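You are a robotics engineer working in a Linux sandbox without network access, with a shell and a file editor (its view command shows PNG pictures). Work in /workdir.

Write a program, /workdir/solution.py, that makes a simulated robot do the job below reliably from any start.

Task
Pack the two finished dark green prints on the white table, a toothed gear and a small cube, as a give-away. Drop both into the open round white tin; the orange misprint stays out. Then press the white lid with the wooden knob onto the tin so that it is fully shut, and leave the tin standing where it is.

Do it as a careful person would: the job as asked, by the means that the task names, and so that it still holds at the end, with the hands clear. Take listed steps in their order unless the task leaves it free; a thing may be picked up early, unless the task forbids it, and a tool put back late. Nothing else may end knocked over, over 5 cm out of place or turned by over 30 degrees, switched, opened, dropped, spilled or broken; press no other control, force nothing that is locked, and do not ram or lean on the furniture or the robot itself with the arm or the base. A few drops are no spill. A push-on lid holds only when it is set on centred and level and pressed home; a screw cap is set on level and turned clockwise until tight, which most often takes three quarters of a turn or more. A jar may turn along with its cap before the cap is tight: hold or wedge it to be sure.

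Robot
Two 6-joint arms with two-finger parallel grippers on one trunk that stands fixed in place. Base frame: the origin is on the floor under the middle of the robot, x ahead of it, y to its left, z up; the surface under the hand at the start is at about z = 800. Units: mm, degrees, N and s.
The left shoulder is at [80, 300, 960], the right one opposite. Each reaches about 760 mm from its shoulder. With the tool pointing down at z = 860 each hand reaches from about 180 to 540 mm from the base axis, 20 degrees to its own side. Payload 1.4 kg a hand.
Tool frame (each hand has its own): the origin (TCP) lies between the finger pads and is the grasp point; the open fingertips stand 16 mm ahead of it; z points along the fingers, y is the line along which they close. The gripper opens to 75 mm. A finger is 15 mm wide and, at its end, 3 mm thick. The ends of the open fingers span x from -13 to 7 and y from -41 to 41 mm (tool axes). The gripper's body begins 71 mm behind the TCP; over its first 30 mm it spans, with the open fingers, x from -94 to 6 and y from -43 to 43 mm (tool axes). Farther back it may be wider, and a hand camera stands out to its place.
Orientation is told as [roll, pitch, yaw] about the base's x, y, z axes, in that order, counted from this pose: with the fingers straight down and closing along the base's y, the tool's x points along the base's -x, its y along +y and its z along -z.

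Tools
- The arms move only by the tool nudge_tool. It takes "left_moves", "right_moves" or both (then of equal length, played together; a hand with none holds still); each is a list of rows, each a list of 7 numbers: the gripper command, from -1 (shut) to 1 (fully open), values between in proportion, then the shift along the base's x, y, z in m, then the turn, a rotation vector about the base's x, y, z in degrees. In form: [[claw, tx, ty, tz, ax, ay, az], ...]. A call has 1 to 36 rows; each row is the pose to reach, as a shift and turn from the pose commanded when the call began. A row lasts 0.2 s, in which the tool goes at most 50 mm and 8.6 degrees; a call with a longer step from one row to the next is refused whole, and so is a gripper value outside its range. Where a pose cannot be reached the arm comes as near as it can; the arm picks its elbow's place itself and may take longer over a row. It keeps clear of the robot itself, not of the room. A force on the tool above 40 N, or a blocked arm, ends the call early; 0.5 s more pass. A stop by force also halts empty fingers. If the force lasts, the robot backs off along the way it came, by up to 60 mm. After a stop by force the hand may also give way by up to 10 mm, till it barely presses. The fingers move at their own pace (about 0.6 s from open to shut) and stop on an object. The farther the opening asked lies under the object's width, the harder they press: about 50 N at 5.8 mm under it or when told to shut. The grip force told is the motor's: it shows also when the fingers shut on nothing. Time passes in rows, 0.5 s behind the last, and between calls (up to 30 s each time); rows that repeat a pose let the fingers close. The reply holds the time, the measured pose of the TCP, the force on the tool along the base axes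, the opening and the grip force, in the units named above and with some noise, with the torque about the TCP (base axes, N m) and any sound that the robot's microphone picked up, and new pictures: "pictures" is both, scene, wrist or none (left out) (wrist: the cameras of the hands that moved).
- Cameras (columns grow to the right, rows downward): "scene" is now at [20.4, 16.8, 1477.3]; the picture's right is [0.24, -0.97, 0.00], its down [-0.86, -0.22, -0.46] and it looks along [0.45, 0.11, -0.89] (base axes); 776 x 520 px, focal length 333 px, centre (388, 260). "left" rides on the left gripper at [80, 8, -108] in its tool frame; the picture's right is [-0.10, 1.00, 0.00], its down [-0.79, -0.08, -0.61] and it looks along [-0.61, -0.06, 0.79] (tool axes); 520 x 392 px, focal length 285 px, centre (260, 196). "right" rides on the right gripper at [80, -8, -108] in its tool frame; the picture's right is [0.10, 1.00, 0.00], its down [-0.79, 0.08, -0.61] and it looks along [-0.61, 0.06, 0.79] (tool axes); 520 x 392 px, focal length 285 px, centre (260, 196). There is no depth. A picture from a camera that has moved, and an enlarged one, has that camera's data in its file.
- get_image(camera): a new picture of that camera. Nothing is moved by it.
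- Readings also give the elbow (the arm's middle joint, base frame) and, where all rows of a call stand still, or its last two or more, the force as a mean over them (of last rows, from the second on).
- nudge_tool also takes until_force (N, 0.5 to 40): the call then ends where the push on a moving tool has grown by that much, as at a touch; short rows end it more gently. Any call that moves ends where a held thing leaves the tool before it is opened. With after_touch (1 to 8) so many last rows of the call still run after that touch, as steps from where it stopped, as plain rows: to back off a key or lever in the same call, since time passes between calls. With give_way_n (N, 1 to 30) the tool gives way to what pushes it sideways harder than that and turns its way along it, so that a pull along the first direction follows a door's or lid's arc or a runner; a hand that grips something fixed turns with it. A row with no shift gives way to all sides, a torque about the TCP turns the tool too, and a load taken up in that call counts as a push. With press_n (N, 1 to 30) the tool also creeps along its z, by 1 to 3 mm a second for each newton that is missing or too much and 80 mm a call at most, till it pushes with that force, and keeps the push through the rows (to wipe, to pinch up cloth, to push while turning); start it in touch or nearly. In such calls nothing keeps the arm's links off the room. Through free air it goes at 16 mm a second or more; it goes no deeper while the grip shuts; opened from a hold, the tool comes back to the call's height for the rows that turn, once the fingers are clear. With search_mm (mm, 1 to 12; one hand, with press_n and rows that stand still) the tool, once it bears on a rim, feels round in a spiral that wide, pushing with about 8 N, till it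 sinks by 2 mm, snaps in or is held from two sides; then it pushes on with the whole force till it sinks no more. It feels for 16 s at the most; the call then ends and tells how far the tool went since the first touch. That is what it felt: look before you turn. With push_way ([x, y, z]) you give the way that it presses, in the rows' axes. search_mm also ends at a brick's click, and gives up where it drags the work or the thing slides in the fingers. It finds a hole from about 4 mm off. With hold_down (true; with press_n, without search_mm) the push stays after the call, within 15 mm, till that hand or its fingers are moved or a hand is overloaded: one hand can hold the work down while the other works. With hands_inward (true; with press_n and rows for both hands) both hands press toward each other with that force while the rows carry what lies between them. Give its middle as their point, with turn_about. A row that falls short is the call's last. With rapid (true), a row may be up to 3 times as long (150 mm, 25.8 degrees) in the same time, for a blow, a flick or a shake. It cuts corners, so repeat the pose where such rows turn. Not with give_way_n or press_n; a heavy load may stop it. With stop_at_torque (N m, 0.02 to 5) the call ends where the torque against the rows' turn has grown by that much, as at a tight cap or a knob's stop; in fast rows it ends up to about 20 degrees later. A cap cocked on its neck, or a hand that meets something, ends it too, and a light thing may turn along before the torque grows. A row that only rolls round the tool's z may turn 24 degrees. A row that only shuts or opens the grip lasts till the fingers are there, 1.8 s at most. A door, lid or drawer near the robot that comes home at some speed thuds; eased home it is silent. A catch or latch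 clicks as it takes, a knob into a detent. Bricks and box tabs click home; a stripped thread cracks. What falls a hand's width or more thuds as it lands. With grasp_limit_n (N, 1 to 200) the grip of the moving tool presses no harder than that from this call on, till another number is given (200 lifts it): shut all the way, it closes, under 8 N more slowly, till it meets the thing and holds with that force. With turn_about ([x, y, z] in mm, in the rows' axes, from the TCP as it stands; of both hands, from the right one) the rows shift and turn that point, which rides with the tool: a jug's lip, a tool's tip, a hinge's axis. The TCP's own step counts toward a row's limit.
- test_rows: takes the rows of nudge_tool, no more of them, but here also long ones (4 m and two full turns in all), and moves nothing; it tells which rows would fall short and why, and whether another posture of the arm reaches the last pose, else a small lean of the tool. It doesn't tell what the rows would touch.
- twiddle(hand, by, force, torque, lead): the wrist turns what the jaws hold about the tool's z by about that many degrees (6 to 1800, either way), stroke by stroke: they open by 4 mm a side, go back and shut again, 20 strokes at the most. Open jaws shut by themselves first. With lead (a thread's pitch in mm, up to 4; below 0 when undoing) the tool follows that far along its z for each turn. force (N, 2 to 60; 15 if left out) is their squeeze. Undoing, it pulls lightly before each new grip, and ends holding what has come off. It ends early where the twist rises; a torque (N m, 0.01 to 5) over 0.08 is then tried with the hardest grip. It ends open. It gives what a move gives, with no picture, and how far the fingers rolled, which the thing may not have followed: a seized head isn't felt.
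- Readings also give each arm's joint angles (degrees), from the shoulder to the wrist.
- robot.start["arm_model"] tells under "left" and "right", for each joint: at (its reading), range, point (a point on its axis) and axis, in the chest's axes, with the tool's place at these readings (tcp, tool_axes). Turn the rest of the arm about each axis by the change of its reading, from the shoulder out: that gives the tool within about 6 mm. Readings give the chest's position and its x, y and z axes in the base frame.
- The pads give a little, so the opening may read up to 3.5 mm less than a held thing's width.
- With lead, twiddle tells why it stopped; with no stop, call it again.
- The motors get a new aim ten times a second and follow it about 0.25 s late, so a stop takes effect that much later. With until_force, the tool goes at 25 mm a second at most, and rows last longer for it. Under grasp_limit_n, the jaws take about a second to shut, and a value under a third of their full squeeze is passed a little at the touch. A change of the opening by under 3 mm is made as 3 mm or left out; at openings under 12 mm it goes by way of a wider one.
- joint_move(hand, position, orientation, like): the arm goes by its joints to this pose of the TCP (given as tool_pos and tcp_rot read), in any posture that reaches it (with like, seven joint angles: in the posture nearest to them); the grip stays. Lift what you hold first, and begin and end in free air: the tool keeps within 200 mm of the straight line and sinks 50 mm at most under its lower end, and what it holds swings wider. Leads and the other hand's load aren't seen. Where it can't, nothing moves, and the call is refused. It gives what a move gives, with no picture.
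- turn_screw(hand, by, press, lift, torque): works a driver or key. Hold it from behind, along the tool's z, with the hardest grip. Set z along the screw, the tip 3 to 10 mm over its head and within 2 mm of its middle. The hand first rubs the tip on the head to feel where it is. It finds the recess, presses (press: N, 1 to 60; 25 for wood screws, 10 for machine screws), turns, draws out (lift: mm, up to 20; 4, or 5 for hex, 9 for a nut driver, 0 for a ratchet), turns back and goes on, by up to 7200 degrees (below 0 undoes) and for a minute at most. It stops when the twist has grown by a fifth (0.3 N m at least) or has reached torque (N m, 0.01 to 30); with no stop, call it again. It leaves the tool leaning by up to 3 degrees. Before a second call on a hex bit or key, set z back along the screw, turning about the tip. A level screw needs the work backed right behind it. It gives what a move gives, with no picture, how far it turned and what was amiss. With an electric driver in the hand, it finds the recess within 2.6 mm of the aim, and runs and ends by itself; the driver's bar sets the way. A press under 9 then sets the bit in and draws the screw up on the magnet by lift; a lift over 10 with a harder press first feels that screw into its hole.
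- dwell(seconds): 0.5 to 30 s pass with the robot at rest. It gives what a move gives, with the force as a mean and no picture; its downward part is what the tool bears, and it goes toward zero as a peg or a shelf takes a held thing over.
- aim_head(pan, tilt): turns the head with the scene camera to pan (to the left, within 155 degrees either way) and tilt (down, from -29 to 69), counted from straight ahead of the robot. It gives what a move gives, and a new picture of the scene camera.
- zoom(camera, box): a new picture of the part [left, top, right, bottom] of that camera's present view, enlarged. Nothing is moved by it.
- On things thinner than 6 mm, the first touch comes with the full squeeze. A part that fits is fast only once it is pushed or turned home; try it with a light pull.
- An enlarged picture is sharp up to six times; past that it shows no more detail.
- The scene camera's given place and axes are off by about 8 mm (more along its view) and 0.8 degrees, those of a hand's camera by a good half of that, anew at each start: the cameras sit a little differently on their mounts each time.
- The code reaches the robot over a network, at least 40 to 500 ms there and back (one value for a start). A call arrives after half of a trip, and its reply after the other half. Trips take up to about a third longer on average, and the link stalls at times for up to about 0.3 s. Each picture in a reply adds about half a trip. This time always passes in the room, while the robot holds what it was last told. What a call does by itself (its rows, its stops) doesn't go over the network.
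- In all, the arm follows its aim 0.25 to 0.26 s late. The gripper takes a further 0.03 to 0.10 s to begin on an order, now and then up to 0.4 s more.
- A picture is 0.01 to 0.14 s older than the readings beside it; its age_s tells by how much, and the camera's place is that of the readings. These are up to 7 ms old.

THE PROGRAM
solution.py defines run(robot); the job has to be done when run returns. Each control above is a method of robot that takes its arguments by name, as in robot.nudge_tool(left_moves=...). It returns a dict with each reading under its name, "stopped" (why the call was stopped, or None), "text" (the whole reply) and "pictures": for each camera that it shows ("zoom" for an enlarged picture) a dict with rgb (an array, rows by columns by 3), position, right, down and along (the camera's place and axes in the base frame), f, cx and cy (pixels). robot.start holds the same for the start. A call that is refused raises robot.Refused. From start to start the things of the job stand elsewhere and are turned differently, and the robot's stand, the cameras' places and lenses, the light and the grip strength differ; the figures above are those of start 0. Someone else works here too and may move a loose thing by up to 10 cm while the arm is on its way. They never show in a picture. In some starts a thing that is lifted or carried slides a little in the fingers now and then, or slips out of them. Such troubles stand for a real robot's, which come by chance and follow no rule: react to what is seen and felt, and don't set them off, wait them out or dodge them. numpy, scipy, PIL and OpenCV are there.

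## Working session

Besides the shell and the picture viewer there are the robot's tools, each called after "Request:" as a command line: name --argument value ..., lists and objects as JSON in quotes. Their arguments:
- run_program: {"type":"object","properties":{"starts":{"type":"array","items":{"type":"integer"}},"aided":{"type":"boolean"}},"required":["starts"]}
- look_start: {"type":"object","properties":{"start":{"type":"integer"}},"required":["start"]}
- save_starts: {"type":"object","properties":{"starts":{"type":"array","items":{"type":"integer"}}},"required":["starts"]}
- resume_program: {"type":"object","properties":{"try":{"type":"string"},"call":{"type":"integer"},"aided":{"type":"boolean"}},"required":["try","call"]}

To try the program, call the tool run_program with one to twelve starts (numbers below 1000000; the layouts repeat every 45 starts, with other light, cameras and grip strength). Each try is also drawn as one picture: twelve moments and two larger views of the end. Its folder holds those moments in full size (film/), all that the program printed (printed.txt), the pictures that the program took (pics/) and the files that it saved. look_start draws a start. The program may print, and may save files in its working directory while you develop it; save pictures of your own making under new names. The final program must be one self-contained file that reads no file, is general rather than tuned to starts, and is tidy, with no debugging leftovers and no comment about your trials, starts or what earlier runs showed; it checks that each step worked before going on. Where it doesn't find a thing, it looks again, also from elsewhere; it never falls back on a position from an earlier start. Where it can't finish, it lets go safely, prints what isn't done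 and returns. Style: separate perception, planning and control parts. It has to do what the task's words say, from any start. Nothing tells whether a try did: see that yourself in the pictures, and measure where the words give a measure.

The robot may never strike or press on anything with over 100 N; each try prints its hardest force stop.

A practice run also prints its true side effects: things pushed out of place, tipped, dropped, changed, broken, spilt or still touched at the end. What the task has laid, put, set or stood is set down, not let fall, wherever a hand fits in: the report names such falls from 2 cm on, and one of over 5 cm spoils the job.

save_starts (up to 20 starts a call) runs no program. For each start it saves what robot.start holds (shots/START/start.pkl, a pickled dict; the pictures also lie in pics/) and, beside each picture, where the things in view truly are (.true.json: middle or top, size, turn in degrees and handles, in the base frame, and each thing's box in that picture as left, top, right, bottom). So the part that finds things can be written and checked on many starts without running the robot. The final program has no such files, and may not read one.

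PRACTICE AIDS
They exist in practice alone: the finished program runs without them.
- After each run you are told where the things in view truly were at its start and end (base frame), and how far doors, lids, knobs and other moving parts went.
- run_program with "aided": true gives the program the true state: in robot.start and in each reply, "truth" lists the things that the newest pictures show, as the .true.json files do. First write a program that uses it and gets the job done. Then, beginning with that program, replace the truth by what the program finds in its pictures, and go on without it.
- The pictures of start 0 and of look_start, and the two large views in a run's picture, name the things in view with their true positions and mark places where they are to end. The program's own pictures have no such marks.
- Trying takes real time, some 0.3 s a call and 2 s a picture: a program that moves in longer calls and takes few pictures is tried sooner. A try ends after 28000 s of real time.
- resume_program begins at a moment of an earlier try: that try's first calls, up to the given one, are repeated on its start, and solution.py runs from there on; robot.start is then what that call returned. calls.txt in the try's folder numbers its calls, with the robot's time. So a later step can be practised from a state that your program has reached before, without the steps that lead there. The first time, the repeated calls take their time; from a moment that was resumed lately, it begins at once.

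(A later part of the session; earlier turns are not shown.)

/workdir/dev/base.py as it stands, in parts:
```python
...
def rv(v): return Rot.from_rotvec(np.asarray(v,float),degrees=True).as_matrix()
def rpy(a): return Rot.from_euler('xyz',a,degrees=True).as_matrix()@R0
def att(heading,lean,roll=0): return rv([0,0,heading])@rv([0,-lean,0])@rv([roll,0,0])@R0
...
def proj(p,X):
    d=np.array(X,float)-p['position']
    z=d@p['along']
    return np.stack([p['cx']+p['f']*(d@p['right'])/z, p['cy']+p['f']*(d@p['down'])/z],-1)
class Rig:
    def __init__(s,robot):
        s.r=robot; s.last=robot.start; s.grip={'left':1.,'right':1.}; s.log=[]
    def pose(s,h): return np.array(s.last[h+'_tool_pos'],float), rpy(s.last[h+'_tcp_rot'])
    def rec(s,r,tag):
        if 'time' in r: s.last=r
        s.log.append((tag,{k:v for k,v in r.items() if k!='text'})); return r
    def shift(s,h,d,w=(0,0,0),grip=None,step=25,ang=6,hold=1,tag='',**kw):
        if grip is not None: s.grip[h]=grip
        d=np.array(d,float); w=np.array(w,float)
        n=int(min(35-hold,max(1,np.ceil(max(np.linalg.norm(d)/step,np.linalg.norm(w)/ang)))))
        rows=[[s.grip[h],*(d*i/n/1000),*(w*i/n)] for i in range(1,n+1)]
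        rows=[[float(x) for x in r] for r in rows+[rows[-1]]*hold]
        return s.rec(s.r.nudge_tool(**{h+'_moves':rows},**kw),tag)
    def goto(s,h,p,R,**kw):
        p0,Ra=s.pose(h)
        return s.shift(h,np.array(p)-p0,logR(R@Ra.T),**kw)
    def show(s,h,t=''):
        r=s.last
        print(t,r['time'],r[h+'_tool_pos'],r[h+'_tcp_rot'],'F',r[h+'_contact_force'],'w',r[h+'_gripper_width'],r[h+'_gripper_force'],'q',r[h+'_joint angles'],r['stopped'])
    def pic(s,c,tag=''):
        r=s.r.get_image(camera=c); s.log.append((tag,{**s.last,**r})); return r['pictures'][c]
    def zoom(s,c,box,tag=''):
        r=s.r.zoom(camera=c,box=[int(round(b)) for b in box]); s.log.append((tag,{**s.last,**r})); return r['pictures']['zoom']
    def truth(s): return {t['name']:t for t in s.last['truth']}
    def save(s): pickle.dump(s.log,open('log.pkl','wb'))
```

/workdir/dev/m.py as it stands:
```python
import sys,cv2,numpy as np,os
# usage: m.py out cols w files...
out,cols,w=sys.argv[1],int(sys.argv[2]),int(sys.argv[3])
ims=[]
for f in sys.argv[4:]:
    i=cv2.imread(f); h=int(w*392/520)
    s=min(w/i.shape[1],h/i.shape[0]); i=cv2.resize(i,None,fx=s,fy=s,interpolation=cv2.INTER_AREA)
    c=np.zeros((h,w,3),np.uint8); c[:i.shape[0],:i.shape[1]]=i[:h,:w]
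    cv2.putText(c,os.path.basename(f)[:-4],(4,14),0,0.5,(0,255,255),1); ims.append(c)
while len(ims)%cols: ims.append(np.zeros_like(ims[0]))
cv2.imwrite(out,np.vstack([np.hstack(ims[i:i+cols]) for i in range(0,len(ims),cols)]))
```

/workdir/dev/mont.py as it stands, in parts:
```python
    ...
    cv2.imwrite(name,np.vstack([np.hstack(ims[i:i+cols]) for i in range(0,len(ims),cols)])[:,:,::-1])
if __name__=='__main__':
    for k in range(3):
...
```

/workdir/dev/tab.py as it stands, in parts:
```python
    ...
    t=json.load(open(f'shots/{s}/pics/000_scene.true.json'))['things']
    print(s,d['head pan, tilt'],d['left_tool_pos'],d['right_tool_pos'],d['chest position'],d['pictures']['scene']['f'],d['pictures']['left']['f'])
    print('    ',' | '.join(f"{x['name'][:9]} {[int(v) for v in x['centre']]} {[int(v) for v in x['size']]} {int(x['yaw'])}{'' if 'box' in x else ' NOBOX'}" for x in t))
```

Request:
run_program --starts '[0,2,6]' --aided true

```text
start 0: the program ran to its end; ended at 56 s after 46 calls; force stops 0; side effects: none; picture: runs/005_start0/film.png
truly, at the start (base frame, mm): printed gear middle [382.0, 347.0, 805.0], turned 19.0 degrees; gift tin middle [477.0, -11.0, 830.0], turned -15.0 degrees; test block middle [599.0, 91.0, 810.0], turned 126.0 degrees; misprinted test block middle [499.0, 320.0, 807.0], turned 90.0 degrees; lid middle [440.0, -160.0, 822.0], turned 90.0 degrees
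truly, at the end (base frame, mm): printed gear middle [382.0, 347.0, 805.0], turned 19.0 degrees; gift tin middle [477.0, -11.0, 830.0], turned -15.0 degrees; test block middle [599.0, 91.0, 810.0], turned 126.0 degrees; lid middle [440.0, -160.0, 822.0], turned 90.0 degrees; misprinted test block middle [499.0, 320.0, 807.0], turned 90.0 degrees; microfibre cloth middle [799.0, 1.0, 803.0], its own corners [[965.0, -169.0, 803.0], [967.0, 155.0, 804.0], [644.0, 163.0, 803.0], [642.0, -160.0, 805.0]], 100% lying open
, 90.4, -0.1] None
(0, 0, 1) 23.8 [395.6, -299.2, 931.6] [-0.4, 0.8, 0.4] F [1.8, -0.6, -1.5] w 75.0 0.0 q [0.3, 25.1, 0.0, 84.9, 70.7, 90.4, -0.1] None
(0, 0, 1) 24.8 [394.9, -299.2, 932.5] [-0.4, 0.9, 0.4] F [1.9, -0.2, -1.1] w 75.0 0.0 q [0.3, 25.0, 0.0, 84.9, 70.9, 90.4, -0.1] None
(0, 0, -1) 25.8 [394.9, -299.2, 932.6] [-0.4, 0.8, 0.4] F [2.2, 0.5, -1.8] w 75.0 0.0 q [0.3, 25.0, 0.0, 84.9, 70.9, 90.4, -0.1] None
(0, 0, -1) 26.9 [395.0, -299.5, 932.5] [-0.4, 0.8, 0.4] F [1.9, 0.7, -1.0] w 75.0 0.0 q [0.3, 25.0, 0.0, 84.9, 70.9, 90.4, -0.1] None
(0, 0, -1) 27.9 [395.1, -299.1, 932.5] [-0.4, 0.8, 0.4] F [2.2, 1.0, 0.1] w 75.0 0.0 q [0.4, 25.0, 0.0, 84.9, 70.9, 90.4, -0.1] None
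(0, 0, -1) 28.9 [395.4, -299.2, 932.2] [-0.4, 0.7, 0.4] F [4.5, 0.3, 0.5] w 75.0 0.1 q [0.3, 25.0, 0.0, 85.0, 70.7, 90.4, -0.1] None
(0, 0, -1) 29.9 [395.4, -299.5, 931.3] [-0.4, 0.7, 0.4] F [4.6, 1.2, -0.4] w 75.0 0.1 q [0.3, 25.0, 0.0, 85.2, 70.5, 90.4, -0.1] None
(0, 0, -1) 31.0 [395.5, -299.0, 930.5] [-0.4, 0.6, 0.4] F [4.3, 0.2, 1.6] w 75.0 0.0 q [0.3, 25.0, 0.0, 85.4, 70.2, 90.4, -0.1] None
 33.6 [440.5, -73.4, 925.1] [0.1, -1.1, 26.4] F [-9.4, -5.6, -2.0] w 75.0 0.1 q [30.4, 54.8, 0.0, 36.7, 87.4, 90.0, 4.0] None
 35.3 [417.9, -71.1, 912.0] [-0.4, -13.9, 44.7] F [5.2, 2.9, -0.1] w 75.0 0.0 q [32.8, 31.8, 0.0, 78.4, 56.1, 87.6, -11.5] None
 36.7 [415.3, -68.6, 921.0] [-0.2, -29.8, 45.7] F [2.1, 3.2, 0.3] w 75.0 0.1 q [31.7, 17.6, 0.0, 99.9, 33.5, 83.3, -12.1] None
 39.0 [387.2, -42.6, 925.5] [0.7, -16.4, 10.2] F [-4.0, -3.1, -1.7] w 75.0 0.0 q [38.3, 27.4, 0.0, 82.2, 55.6, 97.0, 27.1] None
 42.3 [446.3, -99.9, 921.0] [-0.8, -14.6, 79.8] F [-5.8, -2.1, -1.2] w 75.0 0.0 q [27.6, 34.3, 0.0, 72.2, 63.7, 79.0, -51.1] None
 44.6 [387.9, -101.7, 968.9] [0.4, -0.4, 45.2] F [-1.3, -1.9, -0.1] w 75.0 0.0 q [32.4, 36.0, 0.0, 59.6, 84.1, 89.5, -12.8] None
 46.3 [446.1, -43.9, 971.9] [-0.4, -14.5, 44.9] F [-5.7, -4.4, -3.3] w 75.0 0.0 q [33.7, 43.6, 0.0, 45.3, 76.8, 87.7, -10.8] None
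 47.8 [417.2, -66.8, 912.6] [0.2, -14.4, 45.0] F [4.3, 4.0, 1.1] w 75.0 0.2 q [33.1, 31.9, 0.0, 78.3, 55.9, 86.9, -11.5] None
 49.9 [418.4, -95.7, 988.0] [-1.0, -4.0, 81.2] F [-4.0, -3.4, -1.5] w 75.0 0.1 q [33.3, 38.0, 0.0, 51.3, 87.3, 87.7, -47.9] None
 54.3 [419.8, 152.7, 1020.7] [0.0, -39.6, -89.6] F [-4.4, 0.3, -2.2] w 75.0 0.2 q [11.8, 18.8, 0.0, 75.9, 75.4, 51.4, -74.3] None
 55.4 [418.1, -93.4, 988.5] [-1.1, -4.0, 78.8] F [-4.9, -4.4, -3.1] w 75.0 0.0 q [33.5, 38.5, 0.0, 50.3, 87.5, 87.9, -45.2] None

start 2: the program ran to its end; ended at 64 s after 46 calls; force stops 0; side effects: none; picture: runs/005_start2/film.png
truly, at the start (base frame, mm): printed gear middle [359.0, 95.0, 805.0], turned -154.0 degrees; gift tin middle [475.0, 38.0, 830.0], turned 91.0 degrees; test block middle [501.0, 112.0, 810.0], turned -137.0 degrees; misprinted test block middle [422.0, 262.0, 807.0], turned 90.0 degrees; lid middle [490.0, -160.0, 822.0], turned 90.0 degrees
truly, at the end (base frame, mm): printed gear middle [359.0, 95.0, 805.0], turned -154.0 degrees; gift tin middle [475.0, 38.0, 830.0], turned 91.0 degrees; test block middle [501.0, 112.0, 810.0], turned -137.0 degrees; lid middle [490.0, -160.0, 822.0], turned 90.0 degrees; misprinted test block middle [422.0, 262.0, 807.0], turned 90.0 degrees
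.1, 70.5, 90.4, -0.1] None
(0, 0, 1) 27.9 [395.1, -302.1, 932.7] [-0.4, 0.6, 0.0] F [-0.1, -0.4, -2.0] w 75.0 0.1 q [-0.2, 24.8, 0.0, 85.1, 70.7, 90.4, -0.1] None
(0, 0, 1) 29.2 [394.9, -301.9, 933.4] [-0.4, 0.7, 0.0] F [0.2, 0.8, -1.8] w 75.0 0.1 q [-0.1, 24.8, 0.0, 85.0, 70.9, 90.4, -0.1] None
(0, 0, -1) 30.4 [395.1, -302.2, 933.3] [-0.4, 0.6, 0.0] F [2.1, 0.4, -0.6] w 75.0 0.1 q [-0.2, 24.8, 0.0, 85.0, 70.8, 90.4, -0.1] None
(0, 0, -1) 31.5 [395.1, -302.2, 933.4] [-0.4, 0.6, 0.0] F [1.6, -0.7, -1.2] w 75.0 0.0 q [-0.2, 24.8, 0.0, 85.0, 70.8, 90.4, -0.1] None
(0, 0, -1) 32.7 [395.2, -302.1, 933.4] [-0.4, 0.6, 0.0] F [1.5, 0.5, 0.1] w 75.0 0.1 q [-0.2, 24.8, 0.0, 85.0, 70.8, 90.4, -0.1] None
(0, 0, -1) 33.9 [395.5, -302.1, 933.2] [-0.4, 0.5, 0.0] F [3.2, -0.1, 0.9] w 75.0 0.0 q [-0.2, 24.8, 0.0, 85.0, 70.7, 90.4, -0.1] None
(0, 0, -1) 35.0 [396.1, -302.1, 932.9] [-0.4, 0.4, 0.0] F [2.3, -0.2, 0.7] w 75.0 0.0 q [-0.1, 24.8, 0.0, 85.0, 70.6, 90.4, -0.1] None
(0, 0, -1) 36.2 [396.1, -302.2, 931.6] [-0.4, 0.3, 0.0] F [3.8, 0.3, 1.1] w 75.0 0.2 q [-0.2, 24.8, 0.0, 85.3, 70.2, 90.4, -0.1] None
 39.2 [433.3, -64.4, 923.0] [0.0, -0.7, 23.4] F [0.8, 0.3, 0.5] w 75.0 0.1 q [31.5, 54.4, 0.0, 37.9, 87.0, 90.1, 8.1] None
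 41.3 [415.6, -22.7, 915.0] [-0.3, -14.0, 44.6] F [4.9, 3.4, 0.8] w 75.0 0.1 q [38.1, 38.3, 0.0, 67.4, 60.4, 88.7, -6.4] None
 43.0 [414.0, -20.0, 921.1] [0.1, -30.0, 45.3] F [3.6, 3.9, 0.0] w 75.0 0.0 q [37.6, 23.0, 0.0, 92.6, 34.6, 86.0, -6.7] None
 45.5 [385.8, 6.5, 926.7] [0.6, -16.2, 10.3] F [-4.0, -3.8, -0.8] w 75.0 0.0 q [43.3, 35.4, 0.0, 69.5, 61.1, 98.2, 32.0] None
 49.0 [443.6, -50.5, 920.2] [-1.0, -15.0, 79.7] F [-6.2, -3.2, -1.8] w 75.0 0.0 q [33.3, 39.7, 0.0, 63.6, 65.5, 79.9, -45.3] None
 51.3 [390.1, -53.6, 963.0] [0.9, -1.4, 47.7] F [6.1, 4.5, 2.0] w 75.0 0.0 q [37.4, 44.1, 0.0, 47.1, 87.6, 88.9, -10.3] None
 53.0 [435.6, -2.3, 967.3] [-0.1, -13.0, 45.1] F [3.2, 2.5, 1.6] w 75.0 0.0 q [38.5, 55.3, 0.0, 24.8, 86.9, 88.6, -6.5] None
 54.7 [415.2, -19.7, 916.5] [0.0, -14.5, 44.9] F [0.7, 1.8, -0.3] w 75.0 0.0 q [38.3, 38.1, 0.0, 67.4, 60.1, 88.4, -6.4] None
 57.0 [416.5, -80.6, 985.8] [-0.9, -4.2, 80.1] F [-5.1, -2.9, -2.8] w 75.0 0.1 q [34.9, 40.1, 0.0, 48.2, 88.0, 87.7, -45.1] None
 61.4 [419.8, 152.7, 1020.3] [0.2, -39.4, -89.5] F [-6.1, 0.9, -4.8] w 75.0 0.1 q [11.9, 18.6, 0.0, 76.1, 75.0, 51.7, -74.0] None
 63.1 [416.4, -79.9, 986.5] [-1.2, -4.3, 77.9] F [-4.8, -2.8, -2.9] w 75.0 0.0 q [35.0, 40.4, 0.0, 47.6, 88.0, 87.9, -42.8] None

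start 6: the program ran to its end; ended at 57 s after 46 calls; force stops 0; side effects: none; picture: runs/005_start6/film.png
truly, at the start (base frame, mm): printed gear middle [438.0, 110.0, 805.0], turned -152.0 degrees; gift tin middle [422.0, -84.0, 830.0], turned 10.0 degrees; test block middle [563.0, 11.0, 810.0], turned -23.0 degrees; misprinted test block middle [440.0, 262.0, 807.0], turned 90.0 degrees; lid middle [540.0, -160.0, 822.0], turned 90.0 degrees
truly, at the end (base frame, mm): printed gear middle [438.0, 110.0, 805.0], turned -152.0 degrees; gift tin middle [422.0, -84.0, 830.0], turned 10.0 degrees; test block middle [563.0, 11.0, 810.0], turned -23.0 degrees; lid middle [540.0, -160.0, 822.0], turned 90.0 degrees; misprinted test block middle [440.0, 262.0, 807.0], turned 90.0 degrees
1] None
(0, 0, 1) 24.7 [396.3, -298.8, 933.1] [-0.3, 0.4, 0.5] F [0.0, 0.6, -1.7] w 75.0 0.0 q [0.4, 24.8, 0.0, 84.9, 70.6, 90.3, -0.1] None
(0, 0, 1) 25.8 [395.6, -298.5, 933.6] [-0.3, 0.5, 0.6] F [0.9, 0.0, -1.0] w 75.0 0.1 q [0.4, 24.8, 0.0, 84.9, 70.8, 90.3, -0.1] None
(0, 0, -1) 26.9 [395.7, -298.6, 933.5] [-0.3, 0.5, 0.5] F [0.0, -0.3, -1.5] w 75.0 0.0 q [0.4, 24.8, 0.0, 84.9, 70.8, 90.3, -0.1] None
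(0, 0, -1) 27.9 [395.8, -298.5, 933.5] [-0.3, 0.5, 0.6] F [1.8, 0.2, -1.1] w 75.0 0.1 q [0.4, 24.8, 0.0, 84.9, 70.8, 90.3, -0.1] None
(0, 0, -1) 28.9 [396.0, -298.9, 933.5] [-0.3, 0.4, 0.5] F [1.9, 0.5, -0.5] w 75.0 0.1 q [0.4, 24.8, 0.0, 84.9, 70.7, 90.3, -0.1] None
(0, 0, -1) 30.0 [396.6, -298.5, 933.2] [-0.3, 0.3, 0.5] F [2.4, 0.2, 0.2] w 75.0 0.0 q [0.4, 24.8, 0.0, 84.9, 70.6, 90.3, -0.1] None
(0, 0, -1) 31.1 [396.7, -298.8, 933.2] [-0.3, 0.3, 0.5] F [3.5, 0.4, -0.3] w 75.0 0.0 q [0.4, 24.8, 0.0, 84.9, 70.5, 90.3, -0.1] None
(0, 0, -1) 32.1 [396.9, -298.6, 932.6] [-0.3, 0.2, 0.5] F [2.9, 0.2, 1.7] w 75.0 0.1 q [0.4, 24.8, 0.0, 85.1, 70.3, 90.3, -0.1] None
 34.6 [390.6, -115.1, 921.7] [0.1, -0.4, 29.7] F [-7.7, -5.4, -2.8] w 75.0 0.0 q [29.3, 34.4, 0.0, 72.9, 72.3, 89.9, -0.4] None
 36.3 [363.3, -143.0, 915.7] [-0.2, -14.3, 45.2] F [3.9, 2.0, 1.0] w 75.0 0.0 q [27.5, 13.1, 0.0, 103.9, 49.3, 85.9, -17.2] None
 38.1 [361.8, -145.0, 920.8] [0.0, -30.0, 45.1] F [4.6, 2.9, 0.6] w 75.0 0.1 q [24.5, -0.1, 0.0, 120.5, 31.2, 79.9, -18.0] None
 40.4 [331.2, -115.0, 922.7] [0.4, -15.8, 10.3] F [-2.4, -2.7, -2.0] w 75.0 0.0 q [34.3, 8.7, 0.0, 107.5, 49.0, 96.0, 23.2] None
 43.7 [391.0, -172.7, 918.9] [-0.8, -14.8, 79.7] F [-6.0, -2.1, -2.4] w 75.0 0.1 q [21.2, 16.4, 0.0, 98.7, 56.4, 77.8, -57.5] None
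 46.0 [332.8, -174.6, 967.9] [0.7, 0.3, 45.1] F [-2.3, -1.4, -2.8] w 75.0 0.1 q [27.0, 15.8, 0.0, 89.3, 75.4, 89.4, -18.1] None
 47.7 [392.1, -117.5, 973.0] [-0.6, -15.0, 45.0] F [-3.7, -2.7, -1.7] w 75.0 0.1 q [29.0, 19.3, 0.0, 82.7, 63.4, 86.5, -15.5] None
 49.2 [363.0, -138.6, 917.1] [0.2, -14.7, 45.0] F [4.2, 3.6, 0.5] w 75.0 0.1 q [28.0, 13.1, 0.0, 103.5, 49.3, 85.6, -16.5] None
 51.6 [412.2, -106.3, 993.3] [-0.9, -2.9, 84.4] F [-2.5, -2.9, -2.0] w 75.0 0.0 q [33.0, 35.3, 0.0, 54.6, 87.6, 88.2, -51.4] None
 55.9 [419.9, 151.9, 1020.4] [0.4, -39.6, -89.9] F [-4.8, -0.1, -3.2] w 75.0 0.0 q [12.0, 18.5, 0.0, 76.3, 74.8, 51.6, -74.2] None
 57.2 [411.1, -105.5, 992.6] [-0.9, -2.9, 81.9] F [-6.7, -5.0, -3.6] w 75.0 0.0 q [33.1, 35.6, 0.0, 54.4, 87.5, 88.4, -48.8] None
```

```bash
cd /workdir; P=runs/005_start0/pics; ls $P/*.png | xargs -n1 basename | tr '\n' ' '; ls runs/005_start0; sed -n 1,22p runs/005_start0/printed.txt | cut -c1-100; python3 dev/m.py dev/a.png 4 480 $P/03[4-9]_right.png $P/04[01]_right.png $P/043_left.png $P/044_zoom.png $P/046_left.png $P/043_scene.png
```

```text
000_left.png 000_right.png 000_scene.png 001_scene.png 002_zoom.png 003_zoom.png 004_zoom.png 005_zoom.png 039_right.png 041_right.png 042_right.png 043_right.png 045_right.png 046_right.png 048_right.png 049_right.png 052_left.png 052_scene.png 053_zoom.png 055_left.png calls.txt
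film
film.png
log.pkl
pics
printed.txt
solution.py
 3.3 [395.5, -299.9, 927.7] [-0.4, 0.9, 0.5] F [1.1, 0.2, -1.5] w 75.0 0.0 q [0.3, 25.3, 0.0, 85.6, 
(1, 0, 0) 4.3 [396.2, -299.9, 929.1] [-0.4, 0.8, 0.5] F [-1.4, 0.7, -2.8] w 75.0 0.2 q [0.2, 25.3, 0
(1, 0, 0) 5.3 [396.9, -299.9, 930.2] [-0.4, 0.6, 0.5] F [-1.7, 1.0, -1.6] w 75.0 0.1 q [0.2, 25.3, 0
(1, 0, 0) 6.4 [398.1, -299.7, 931.5] [-0.4, 0.4, 0.5] F [-2.4, 0.1, -2.5] w 75.0 0.0 q [0.2, 25.3, 0
(1, 0, 0) 7.4 [398.9, -299.7, 932.2] [-0.4, 0.2, 0.5] F [-3.0, -0.1, -1.4] w 75.0 0.0 q [0.3, 25.3, 
(-1, 0, 0) 8.4 [398.4, -299.5, 932.4] [-0.4, 0.3, 0.5] F [-2.7, -0.1, -2.8] w 75.0 0.0 q [0.3, 25.3,
(-1, 0, 0) 9.4 [398.5, -299.4, 932.5] [-0.4, 0.3, 0.5] F [0.3, 0.3, -1.5] w 75.0 0.0 q [0.3, 25.3, 0
(-1, 0, 0) 10.4 [398.5, -299.3, 932.5] [-0.4, 0.3, 0.6] F [2.3, 0.2, 0.6] w 75.0 0.0 q [0.3, 25.3, 0
(-1, 0, 0) 11.5 [398.0, -299.4, 932.2] [-0.4, 0.4, 0.6] F [4.2, -0.4, 0.3] w 75.0 0.0 q [0.3, 25.3, 
(-1, 0, 0) 12.5 [396.8, -299.3, 931.3] [-0.4, 0.6, 0.6] F [5.9, 0.5, -0.7] w 75.0 0.1 q [0.3, 25.2, 
(0, 1, 0) 13.5 [396.7, -298.8, 931.4] [-0.4, 0.6, 0.6] F [5.6, -0.2, 0.8] w 75.0 0.2 q [0.4, 25.2, 0
(0, 1, 0) 14.6 [396.7, -298.8, 931.4] [-0.4, 0.6, 0.6] F [4.7, -0.3, 0.2] w 75.0 0.0 q [0.4, 25.2, 0
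(0, 1, 0) 15.6 [396.5, -298.5, 931.5] [-0.4, 0.6, 0.7] F [5.6, -0.2, 1.0] w 75.0 0.1 q [0.5, 25.2, 0
(0, 1, 0) 16.6 [396.5, -297.6, 931.7] [-0.4, 0.6, 0.6] F [4.0, -1.1, 1.4] w 75.0 0.0 q [0.6, 25.1, 0
(0, -1, 0) 17.6 [396.4, -297.7, 931.7] [-0.4, 0.6, 0.6] F [4.2, -0.5, 0.0] w 75.0 0.0 q [0.6, 25.1, 
(0, -1, 0) 18.6 [396.4, -298.1, 931.7] [-0.4, 0.6, 0.5] F [4.6, 0.1, 0.6] w 75.0 0.0 q [0.5, 25.1, 0
(0, -1, 0) 19.7 [396.5, -299.0, 931.6] [-0.4, 0.6, 0.4] F [3.9, -0.3, 0.7] w 75.0 0.2 q [0.4, 25.1, 
(0, -1, 0) 20.7 [396.4, -299.4, 931.6] [-0.4, 0.6, 0.4] F [4.7, 1.7, 1.4] w 75.0 0.1 q [0.3, 25.1, 0
(0, 0, 1) 21.7 [396.4, -299.4, 931.6] [-0.4, 0.6, 0.4] F [5.0, 0.1, 0.3] w 75.0 0.1 q [0.3, 25.1, 0.
(0, 0, 1) 22.7 [396.2, -299.3, 931.7] [-0.4, 0.6, 0.4] F [2.6, 0.0, -0.4] w 75.0 0.0 q [0.3, 25.1, 0
(0, 0, 1) 23.8 [395.6, -299.2, 931.6] [-0.4, 0.8, 0.4] F [1.8, -0.6, -1.5] w 75.0 0.0 q [0.3, 25.1, 
(0, 0, 1) 24.8 [394.9, -299.2, 932.5] [-0.4, 0.9, 0.4] F [1.9, -0.2, -1.1] w 75.0 0.0 q [0.3, 25.0, [ WARN:0@0.021] global loadsave.cpp:275 findDecoder imread_('runs/005_start0/pics/043_left.png'): can't open/read file: check file path/integrity
Traceback (most recent call last):
  File "/workdir/dev/m.py", line 7, in <module>
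    s=min(w/i.shape[1],h/i.shape[0]); i=cv2.resize(i,None,fx=s,fy=s,interpolation=cv2.INTER_AREA)
            ^^^^^^^
AttributeError: 'NoneType' object has no attribute 'shape'
```

View /workdir/dev/a.png

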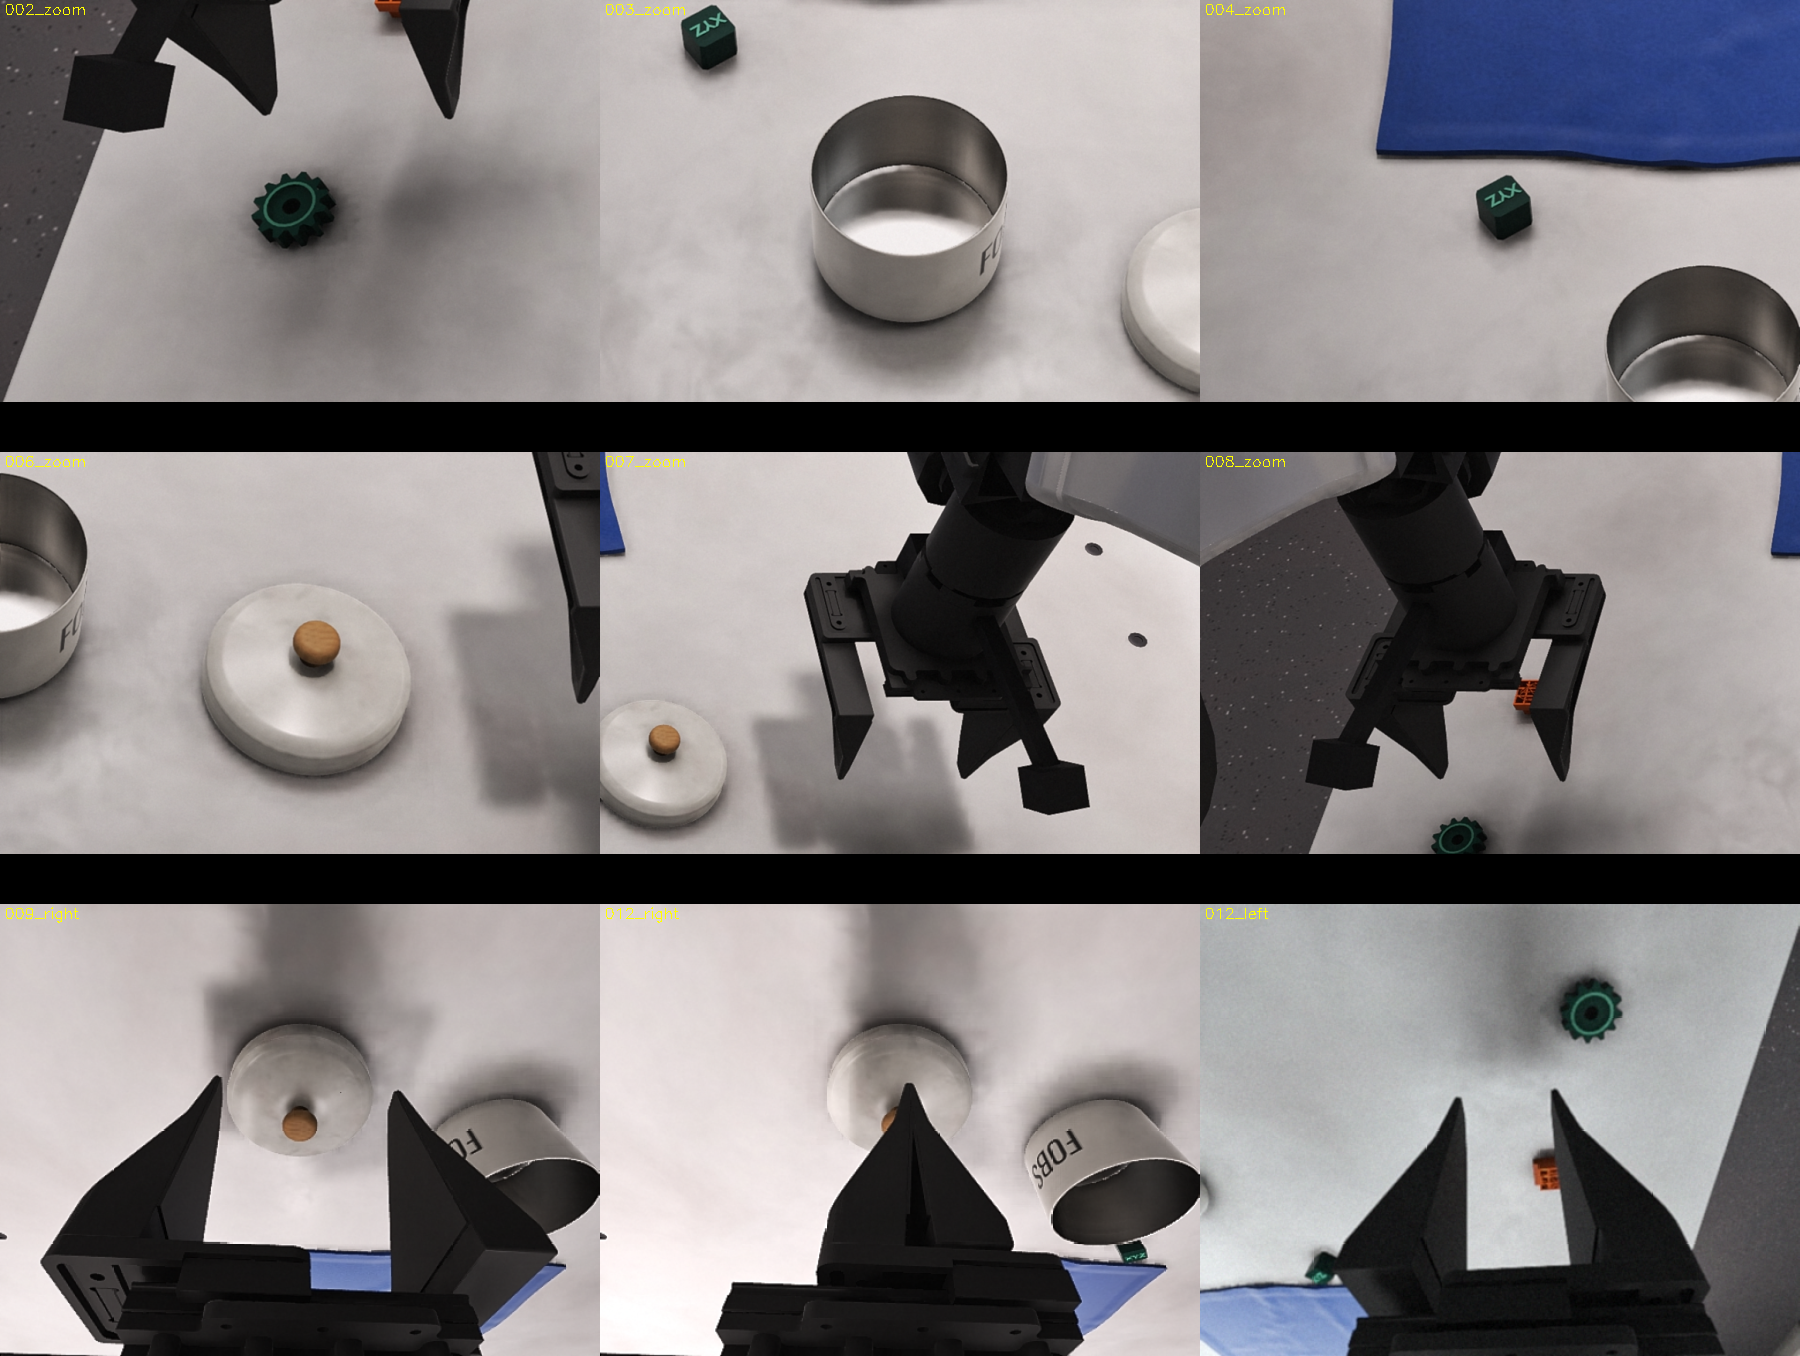

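```bash
cd /workdir; P=runs/005_start0/pics; rm dev/a.png; python3 dev/m.py dev/a.png 4 440 $P/039_right.png $P/04*_right.png $P/052_left.png $P/053_zoom.png $P/055_left.png $P/052_scene.png; sed -n 32,50p runs/005_start0/calls.txt | tr '\n' ';'
```

```text
32 29.9 s nudge_tool;33 31.0 s nudge_tool;34 33.6 s nudge_tool;35 35.3 s nudge_tool;36 36.7 s nudge_tool;37 39.0 s nudge_tool;38 42.3 s nudge_tool;39 44.6 s nudge_tool;40 46.3 s nudge_tool;41 47.8 s nudge_tool;42 49.9 s nudge_tool;43 54.3 s nudge_tool;44 54.5 s zoom;45 55.4 s nudge_tool;46 55.5 s get_image;
```

View /workdir/dev/a.png

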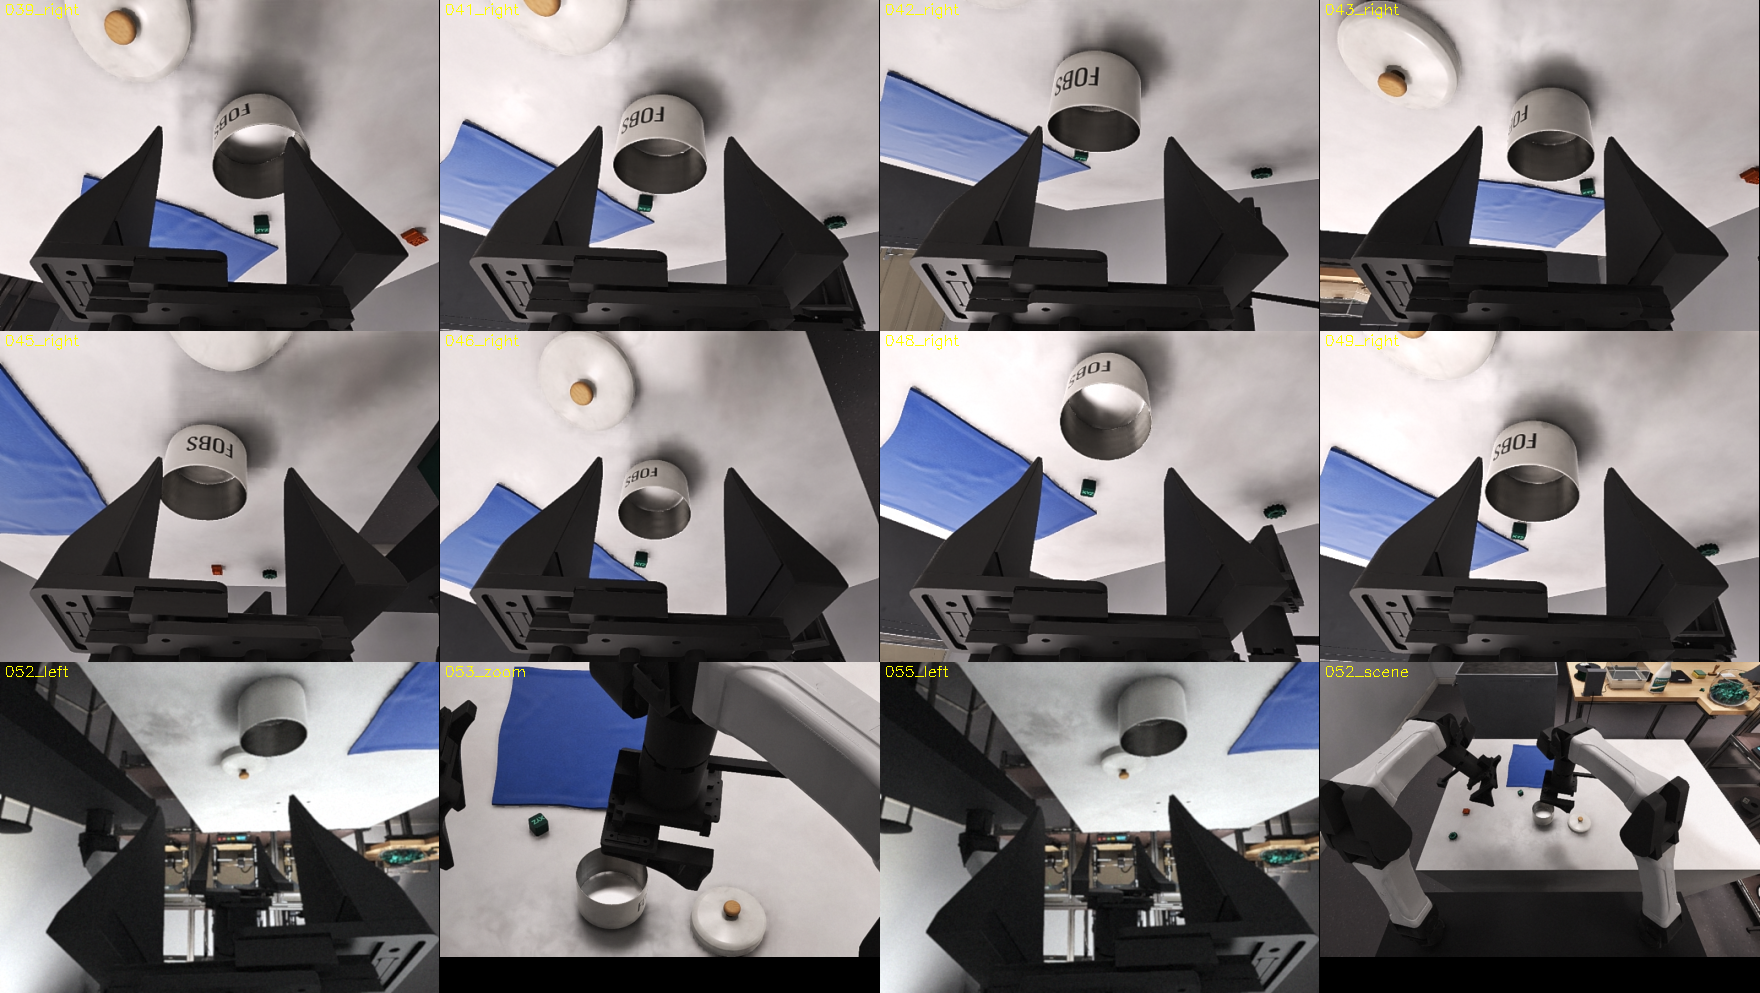

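```bash
cd /workdir; cat > dev/fit0.py <<'E'
import sys; sys.path.insert(0,'dev')
from base import *
from scipy.ndimage import map_coordinates
from scipy.optimize import least_squares
def camR(p): return np.stack([p['right'],p['down'],p['along']],1)
def moved(p,piv,x):
    R=rv(x[3:6]); q=dict(p); q['position']=piv+x[:3]+R@(p['position']-piv)
    for k in ('right','down','along'): q[k]=R@p[k]
    return q
def tin_pts(c,eye,r=45.0,h=60):
    a=np.arange(72)*np.pi/36; U=np.stack([np.cos(a),np.sin(a),0*a],1); Tn=np.stack([-np.sin(a),np.cos(a),0*a],1)
    P=[c+r*U+[0,0,h]];T=[Tn]
    d=eye-c; m=(U@d)>r+10
    P.append(c+r*U[m]); T.append(Tn[m])
    return np.vstack(P),np.vstack(T)
def edges(g,uv,n,rng):
    s=np.arange(-rng,rng+.01,.5)
    pts=uv[:,None]+n[:,None]*s[None,:,None]
    pr=map_coordinates(g,[pts[...,1]-.5,pts[...,0]-.5],order=1,mode='nearest')
    d=np.abs(np.gradient(pr,axis=1)); i=d[:,1:-1].argmax(1)+1; k=np.arange(len(uv))
    a,b,c=d[k,i-1],d[k,i],d[k,i+1]; off=s[i]+.5*.5*np.clip((a-c)/(a-2*b+c-1e-9),-1,1)
    return uv+n*off[:,None],b
def fit(p,piv,c,others,r=45.):
    g=cv2.GaussianBlur(np.log(p['rgb'].astype(np.float32).mean(2)+20),(0,0),.8)
    gx,gy=cv2.Sobel(g,-1,1,0),cv2.Sobel(g,-1,0,1)
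    P,T=tin_pts(c,p['position'],r)
    def nrm(q):
        uv=proj(q,P); t=proj(q,P+T*.1)-uv; t/=np.linalg.norm(t,axis=1)[:,None]; return uv,np.stack([-t[:,1],t[:,0]],1)
    best=(-1,)
    rs=np.random.default_rng(0)
    for it in range(6000):
        x=rs.normal(size=6)*[5,5,5,3,3,3] if it<3000 else best[1]+rs.normal(size=6)*np.array([5,5,5,3,3,3])*.15
        uv,n=nrm(moved(p,piv,x)); i=np.clip(uv.astype(int),0,[g.shape[1]-1,g.shape[0]-1])
        sc=np.minimum(np.abs(gx[i[:,1],i[:,0]]*n[:,0]+gy[i[:,1],i[:,0]]*n[:,1]),.5).mean()
        if sc>best[0]: best=(sc,x)
    x=best[1]
    for rng in (5,4,3,2,2):
        uv,n=nrm(moved(p,piv,x)); e,st=edges(g,uv,n,rng)
        oo=[]
        for X,m in others:
            ys,xs=np.nonzero(m)
            u=proj(moved(p,piv,x),X); k=np.hypot(xs-u[0],ys-u[1])<22
            if k.sum()>40 and 15<u[0]<505 and 15<u[1]<370: oo.append((X,np.array([xs[k].mean()+.5,ys[k].mean()+.5])))
        def res(x):
            q=moved(p,piv,x)
            return np.concatenate([((proj(q,P)-e)*n).sum(1)/.4,x/[10,10,10,5,5,5]]+[(proj(q,X)-u)/1.0 for X,u in oo])
        x=least_squares(res,x,loss='cauchy').x
    return x,np.median(np.abs(res(x)[:len(P)]))*.4,len(oo)
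if __name__=='__main__':
  for s in (0,2,6):
    L=pickle.load(open(f'runs/005_start{s}/log.pkl','rb'))
    for tag,r in L:
        if tag!='view': continue
        T={t['name']:np.array(t['centre']) for t in L[0][1]['truth']}
        p=r['pictures']['right']; piv=np.array(r['right_tool_pos']); rgb=p['rgb'].astype(int)
        gm=(rgb[...,1]-rgb[...,0]>10)&(rgb[...,1]>=rgb[...,2]); om=(rgb[...,0]-rgb[...,2]>50)
        x,e,no=fit(p,piv,T['gift tin']-[0,0,30],[(T['test block'],gm),(T['lid']+[0,0,16],om),(T['printed gear'],gm)])
        R=rpy(r['right_tcp_rot'])
        print(s,np.round(x,1),'tool',np.round(R.T@x[:3],1),np.round(R.T@x[3:],1),round(e,2),no,r['right_joint angles'])
E
python3 dev/fit0.py
```

```text
0 [ 3.7 -0.5  2.8  0.2 -1.5 -0.8] tool [-3.1 -2.  -2.7] [ 0.5 -1.5  0.8] 0.18 2 [30.4, 54.8, 0.0, 36.7, 87.4, 90.0, 4.0]
0 [ 1.  -1.4  4.3  0.4 -1.4 -1.6] tool [-0.7 -1.7 -4.2] [ 1.  -1.2  1.4] 0.11 2 [32.8, 31.8, 0.0, 78.4, 56.1, 87.6, -11.5]
0 [-1.9 -0.7  5.4  0.5 -1.2 -1. ] tool [-1.1  0.8 -5.6] [ 0.9 -1.2  0.6] 0.1 2 [31.7, 17.6, 0.0, 99.9, 33.5, 83.3, -12.1]
0 [-1.  -3.1  4.1  0.6 -1.9 -0.4] tool [ 0.3 -2.8 -4.4] [-0.1 -2.   0.4] 0.08 2 [38.3, 27.4, 0.0, 82.2, 55.6, 97.0, 27.1]
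0 [ 1.   1.5  5.8  0.  -0.6 -0.9] tool [-3.  -0.8 -5.2] [ 0.8 -0.1  0.7] 0.11 1 [27.6, 34.3, 0.0, 72.2, 63.7, 79.0, -51.1]
0 [ 4.4  0.3  6.1  0.1 -0.5 -0.8] tool [-3.3 -2.9 -6.1] [ 0.3 -0.5  0.8] 0.2 2 [32.4, 36.0, 0.0, 59.6, 84.1, 89.5, -12.8]
0 [ 3.2  0.1  5.3  0.2 -0.9 -1.3] tool [-3.6 -2.2 -4.5] [ 0.8 -0.8  1.1] 0.15 2 [33.7, 43.6, 0.0, 45.3, 76.8, 87.7, -10.8]
0 [ 0.2  0.4  4.   0.4 -1.4 -0.6] tool [-1.4  0.2 -3.8] [ 0.8 -1.2  0.4] 0.07 2 [33.1, 31.9, 0.0, 78.3, 55.9, 86.9, -11.5]
2 [-2.7  0.6 -2.   1.9  0.2 -0.9] tool [2.3 1.6 2. ] [-1.8 -0.6  0.9] 0.24 2 [31.5, 54.4, 0.0, 37.9, 87.0, 90.1, 8.1]
2 [-4.7 -0.6 -1.5  1.6  0.4  0.1] tool [4.1 2.9 0.5] [-1.4 -0.9  0.3] 0.18 1 [38.1, 38.3, 0.0, 67.4, 60.4, 88.7, -6.4]
2 [-6.7  0.4 -0.2  1.7  0.3  0.8] tool [ 3.9  5.1 -2.1] [-1.6 -0.9 -0. ] 0.2 1 [37.6, 23.0, 0.0, 92.6, 34.6, 86.0, -6.7]
2 [-5.1  2.8 -1.3  1.4 -0.  -0.8] tool [4.7 3.7 0. ] [-1.1 -0.3  1.1] 0.18 3 [43.3, 35.4, 0.0, 69.5, 61.1, 98.2, 32.0]
2 [-4.2 -1.6 -0.6  1.8  0.7  0.8] tool [ 2.4  3.8 -0.1] [-1.2 -1.7 -0.5] 0.2 1 [33.3, 39.7, 0.0, 63.6, 65.5, 79.9, -45.3]
2 [-0.6 -1.6  2.5  1.9  2.2 -0.3] tool [ 1.5 -0.6 -2.6] [-2.9  0.1  0.3] 0.15 2 [37.4, 44.1, 0.0, 47.1, 87.6, 88.9, -10.3]
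2 [-2.1  0.3 -0.1  1.6  1.2 -0.1] tool [ 1.3  1.7 -0.2] [-1.9 -0.3  0.5] 0.17 1 [38.5, 55.3, 0.0, 24.8, 86.9, 88.6, -6.5]
2 [-5.8  0.5 -1.2  1.7  0.4  0.5] tool [3.9 4.4 0.2] [-1.6 -0.9 -0.1] 0.19 1 [38.3, 38.1, 0.0, 67.4, 60.1, 88.4, -6.4]
6 [ 2.7 -5.4  6.   0.4 -0.5 -1.2] tool [ 0.3 -6.  -6. ] [-0.1 -0.6  1.2] 0.18 1 [29.3, 34.4, 0.0, 72.9, 72.3, 89.9, -0.4]
6 [ 0.1 -6.9  5.9  0.6 -0.4 -0.2] tool [ 3.2 -5.  -6.9] [-0.1 -0.8  0.2] 0.13 3 [27.5, 13.1, 0.0, 103.9, 49.3, 85.9, -17.2]
6 [-2.  -8.3  5.6  0.9 -0.4 -0.2] tool [ 3.5 -4.4 -8.5] [-0.2 -0.9  0.3] 0.12 2 [24.5, -0.1, 0.0, 120.5, 31.2, 79.9, -18.0]
6 [-4.6 -6.9  5.6  0.7 -0.7 -1.3] tool [ 4.  -5.9 -7. ] [-0.2 -0.8  1.4] 0.11 2 [34.3, 8.7, 0.0, 107.5, 49.0, 96.0, 23.2]
6 [ 2.3 -4.5  6.8  0.8 -0.5 -0.9] tool [ 2.1 -3.2 -7.6] [ 0.6 -0.8  0.8] 0.14 2 [21.2, 16.4, 0.0, 98.7, 56.4, 77.8, -57.5]
6 [ 3.4 -5.1  8.2  0.8  0.5 -1.9] tool [ 1.3 -5.9 -8.3] [-0.9 -0.2  1.9] 0.16 2 [27.0, 15.8, 0.0, 89.3, 75.4, 89.4, -18.1]
6 [ 3.3 -6.6  7.3  0.4  0.5 -1. ] tool [ 0.4 -7.1 -7.5] [-0.4  0.1  1.1] 0.21 2 [29.0, 19.3, 0.0, 82.7, 63.4, 86.5, -15.5]
6 [ 1.7 -8.   6.1  0.5 -0.5  1.3] tool [ 2.8 -6.8 -7.1] [-0.3 -0.7 -1.2] 0.11 3 [28.0, 13.1, 0.0, 103.5, 49.3, 85.6, -16.5]
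```

```bash
cd /workdir; python3 - <<'E'
s=open('dev/base.py').read()
s=s.replace("        print(t,r['time']","        out(t,r['time']").replace("class Rig:","def out(*a):\n    with open('out.txt','a') as f: print(*a,file=f)\nclass Rig:")
open('dev/base.py','w').write(s)
E
cat dev/base.py - > solution.py <<'E'
def run(robot):
    g=Rig(robot)
    sc=g.rec(robot.aim_head(pan=0,tilt=55),'scene')['pictures']['scene']
    T={t['name']:np.array(t['centre']) for t in robot.start['truth']}
    tin=T['gift tin']; lid=T['lid']
    # side view of lid
    g.shift('right',[0,0,30])
    g.goto('right',[380,-260,900],att(50,40)); 
    g.goto('right',[385,-225,835],att(50,42),pictures='wrist',tag='lidside'); g.show('right')
    p=g.last['pictures']['right']; u,v=proj(p,lid); g.zoom('right',[u-90,v-68,u+90,v+68],'lidside')
    g.goto('right',[385,-225,920],att(20,20))
    g.goto('right',[400,-130,930],att(0,20)); g.show('right')
    g.goto('left',[420,60,980],att(-90,25),pictures='wrist'); g.show('left')
    p=g.last['pictures']['left']; u,v=proj(p,g.pose('right')[0]+[0,0,40]); g.zoom('left',[u-130,v-98,u+130,v+98],'fingers')
    g.goto('left',[420,200,930],att(-60,30))
    R=att(25,20)
    g.goto('right',lid+[0,0,70],R); g.goto('right',lid+[-2,0,17],R); g.goto('right',lid+[-2,0,15],R,pictures='wrist');g.show('right','pre')
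    g.shift('right',[0,0,0],grip=-1,hold=3,pictures='wrist'); g.show('right','shut'); out(g.truth()['lid'])
    g.shift('right',[0,0,85],pictures='wrist'); g.show('right','lift'); out(g.truth()['lid'])
    g.goto('left',[455,130,850],att(-90,42),pictures='wrist'); g.show('left')
    p=g.last['pictures']['left']; u,v=proj(p,g.truth()['lid']['centre']); g.zoom('left',[u-65,v-49,u+65,v+49],'under')
    for i in range(4):
        d=tin+[0,0,30+22+8]-g.truth()['lid']['centre']
        g.shift('right',d,pictures='wrist' if i==3 else 'none'); g.show('right'); out(g.truth()['lid'])
    p=g.pic('left'); u,v=proj(p,tin+[0,0,30]); box=[u-65,v-49,u+65,v+49]; g.zoom('left',box,'over')
    u,v=proj(sc,tin+[0,0,30]); sbox=[u-64,v-43,u+64,v+43]; g.zoom('scene',sbox,'over')
    for i in range(22):
        r=g.shift('right',[0,0,-2]); g.show('right',i); out('   ',g.truth()['lid'],g.truth()['gift tin']['centre'],[l for l in r['text'].split('\n') if not l.startswith(('left','right','chest','head','time'))])
        if i in(5,9): g.zoom('left',box,'press')
        if r['stopped']: break
    g.zoom('left',box,'pressed'); g.zoom('scene',sbox,'pressed')
    g.shift('right',[0,0,0],grip=1,hold=3); g.shift('right',[0,0,60],pictures='wrist'); out(g.truth()['lid'])
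    g.zoom('left',box,'end')
    g.save()
E
```

```text
(no output)
```

Request:
run_program --starts '[0]' --aided true

```text
start 0: the program ran to its end; ended at 60 s after 53 calls; force stops 0; side effects: none; picture: runs/006_start0/film.png
truly, at the start (base frame, mm): printed gear middle [382.0, 347.0, 805.0], turned 19.0 degrees; gift tin middle [477.0, -11.0, 830.0], turned -15.0 degrees; test block middle [599.0, 91.0, 810.0], turned 126.0 degrees; misprinted test block middle [499.0, 320.0, 807.0], turned 90.0 degrees; lid middle [440.0, -160.0, 822.0], turned 90.0 degrees
truly, at the end (base frame, mm): printed gear middle [382.0, 347.0, 805.0], turned 19.0 degrees; gift tin middle [476.0, 17.0, 830.0], turned -15.0 degrees; test block middle [599.0, 91.0, 810.0], turned 126.0 degrees; lid middle [476.0, 17.0, 868.0], turned 92.0 degrees; misprinted test block middle [499.0, 320.0, 807.0], turned 90.0 degrees; microfibre cloth middle [799.0, 1.0, 803.0], its own corners [[965.0, -169.0, 803.0], [967.0, 155.0, 804.0], [644.0, 163.0, 803.0], [642.0, -160.0, 805.0]], 100% lying open
```

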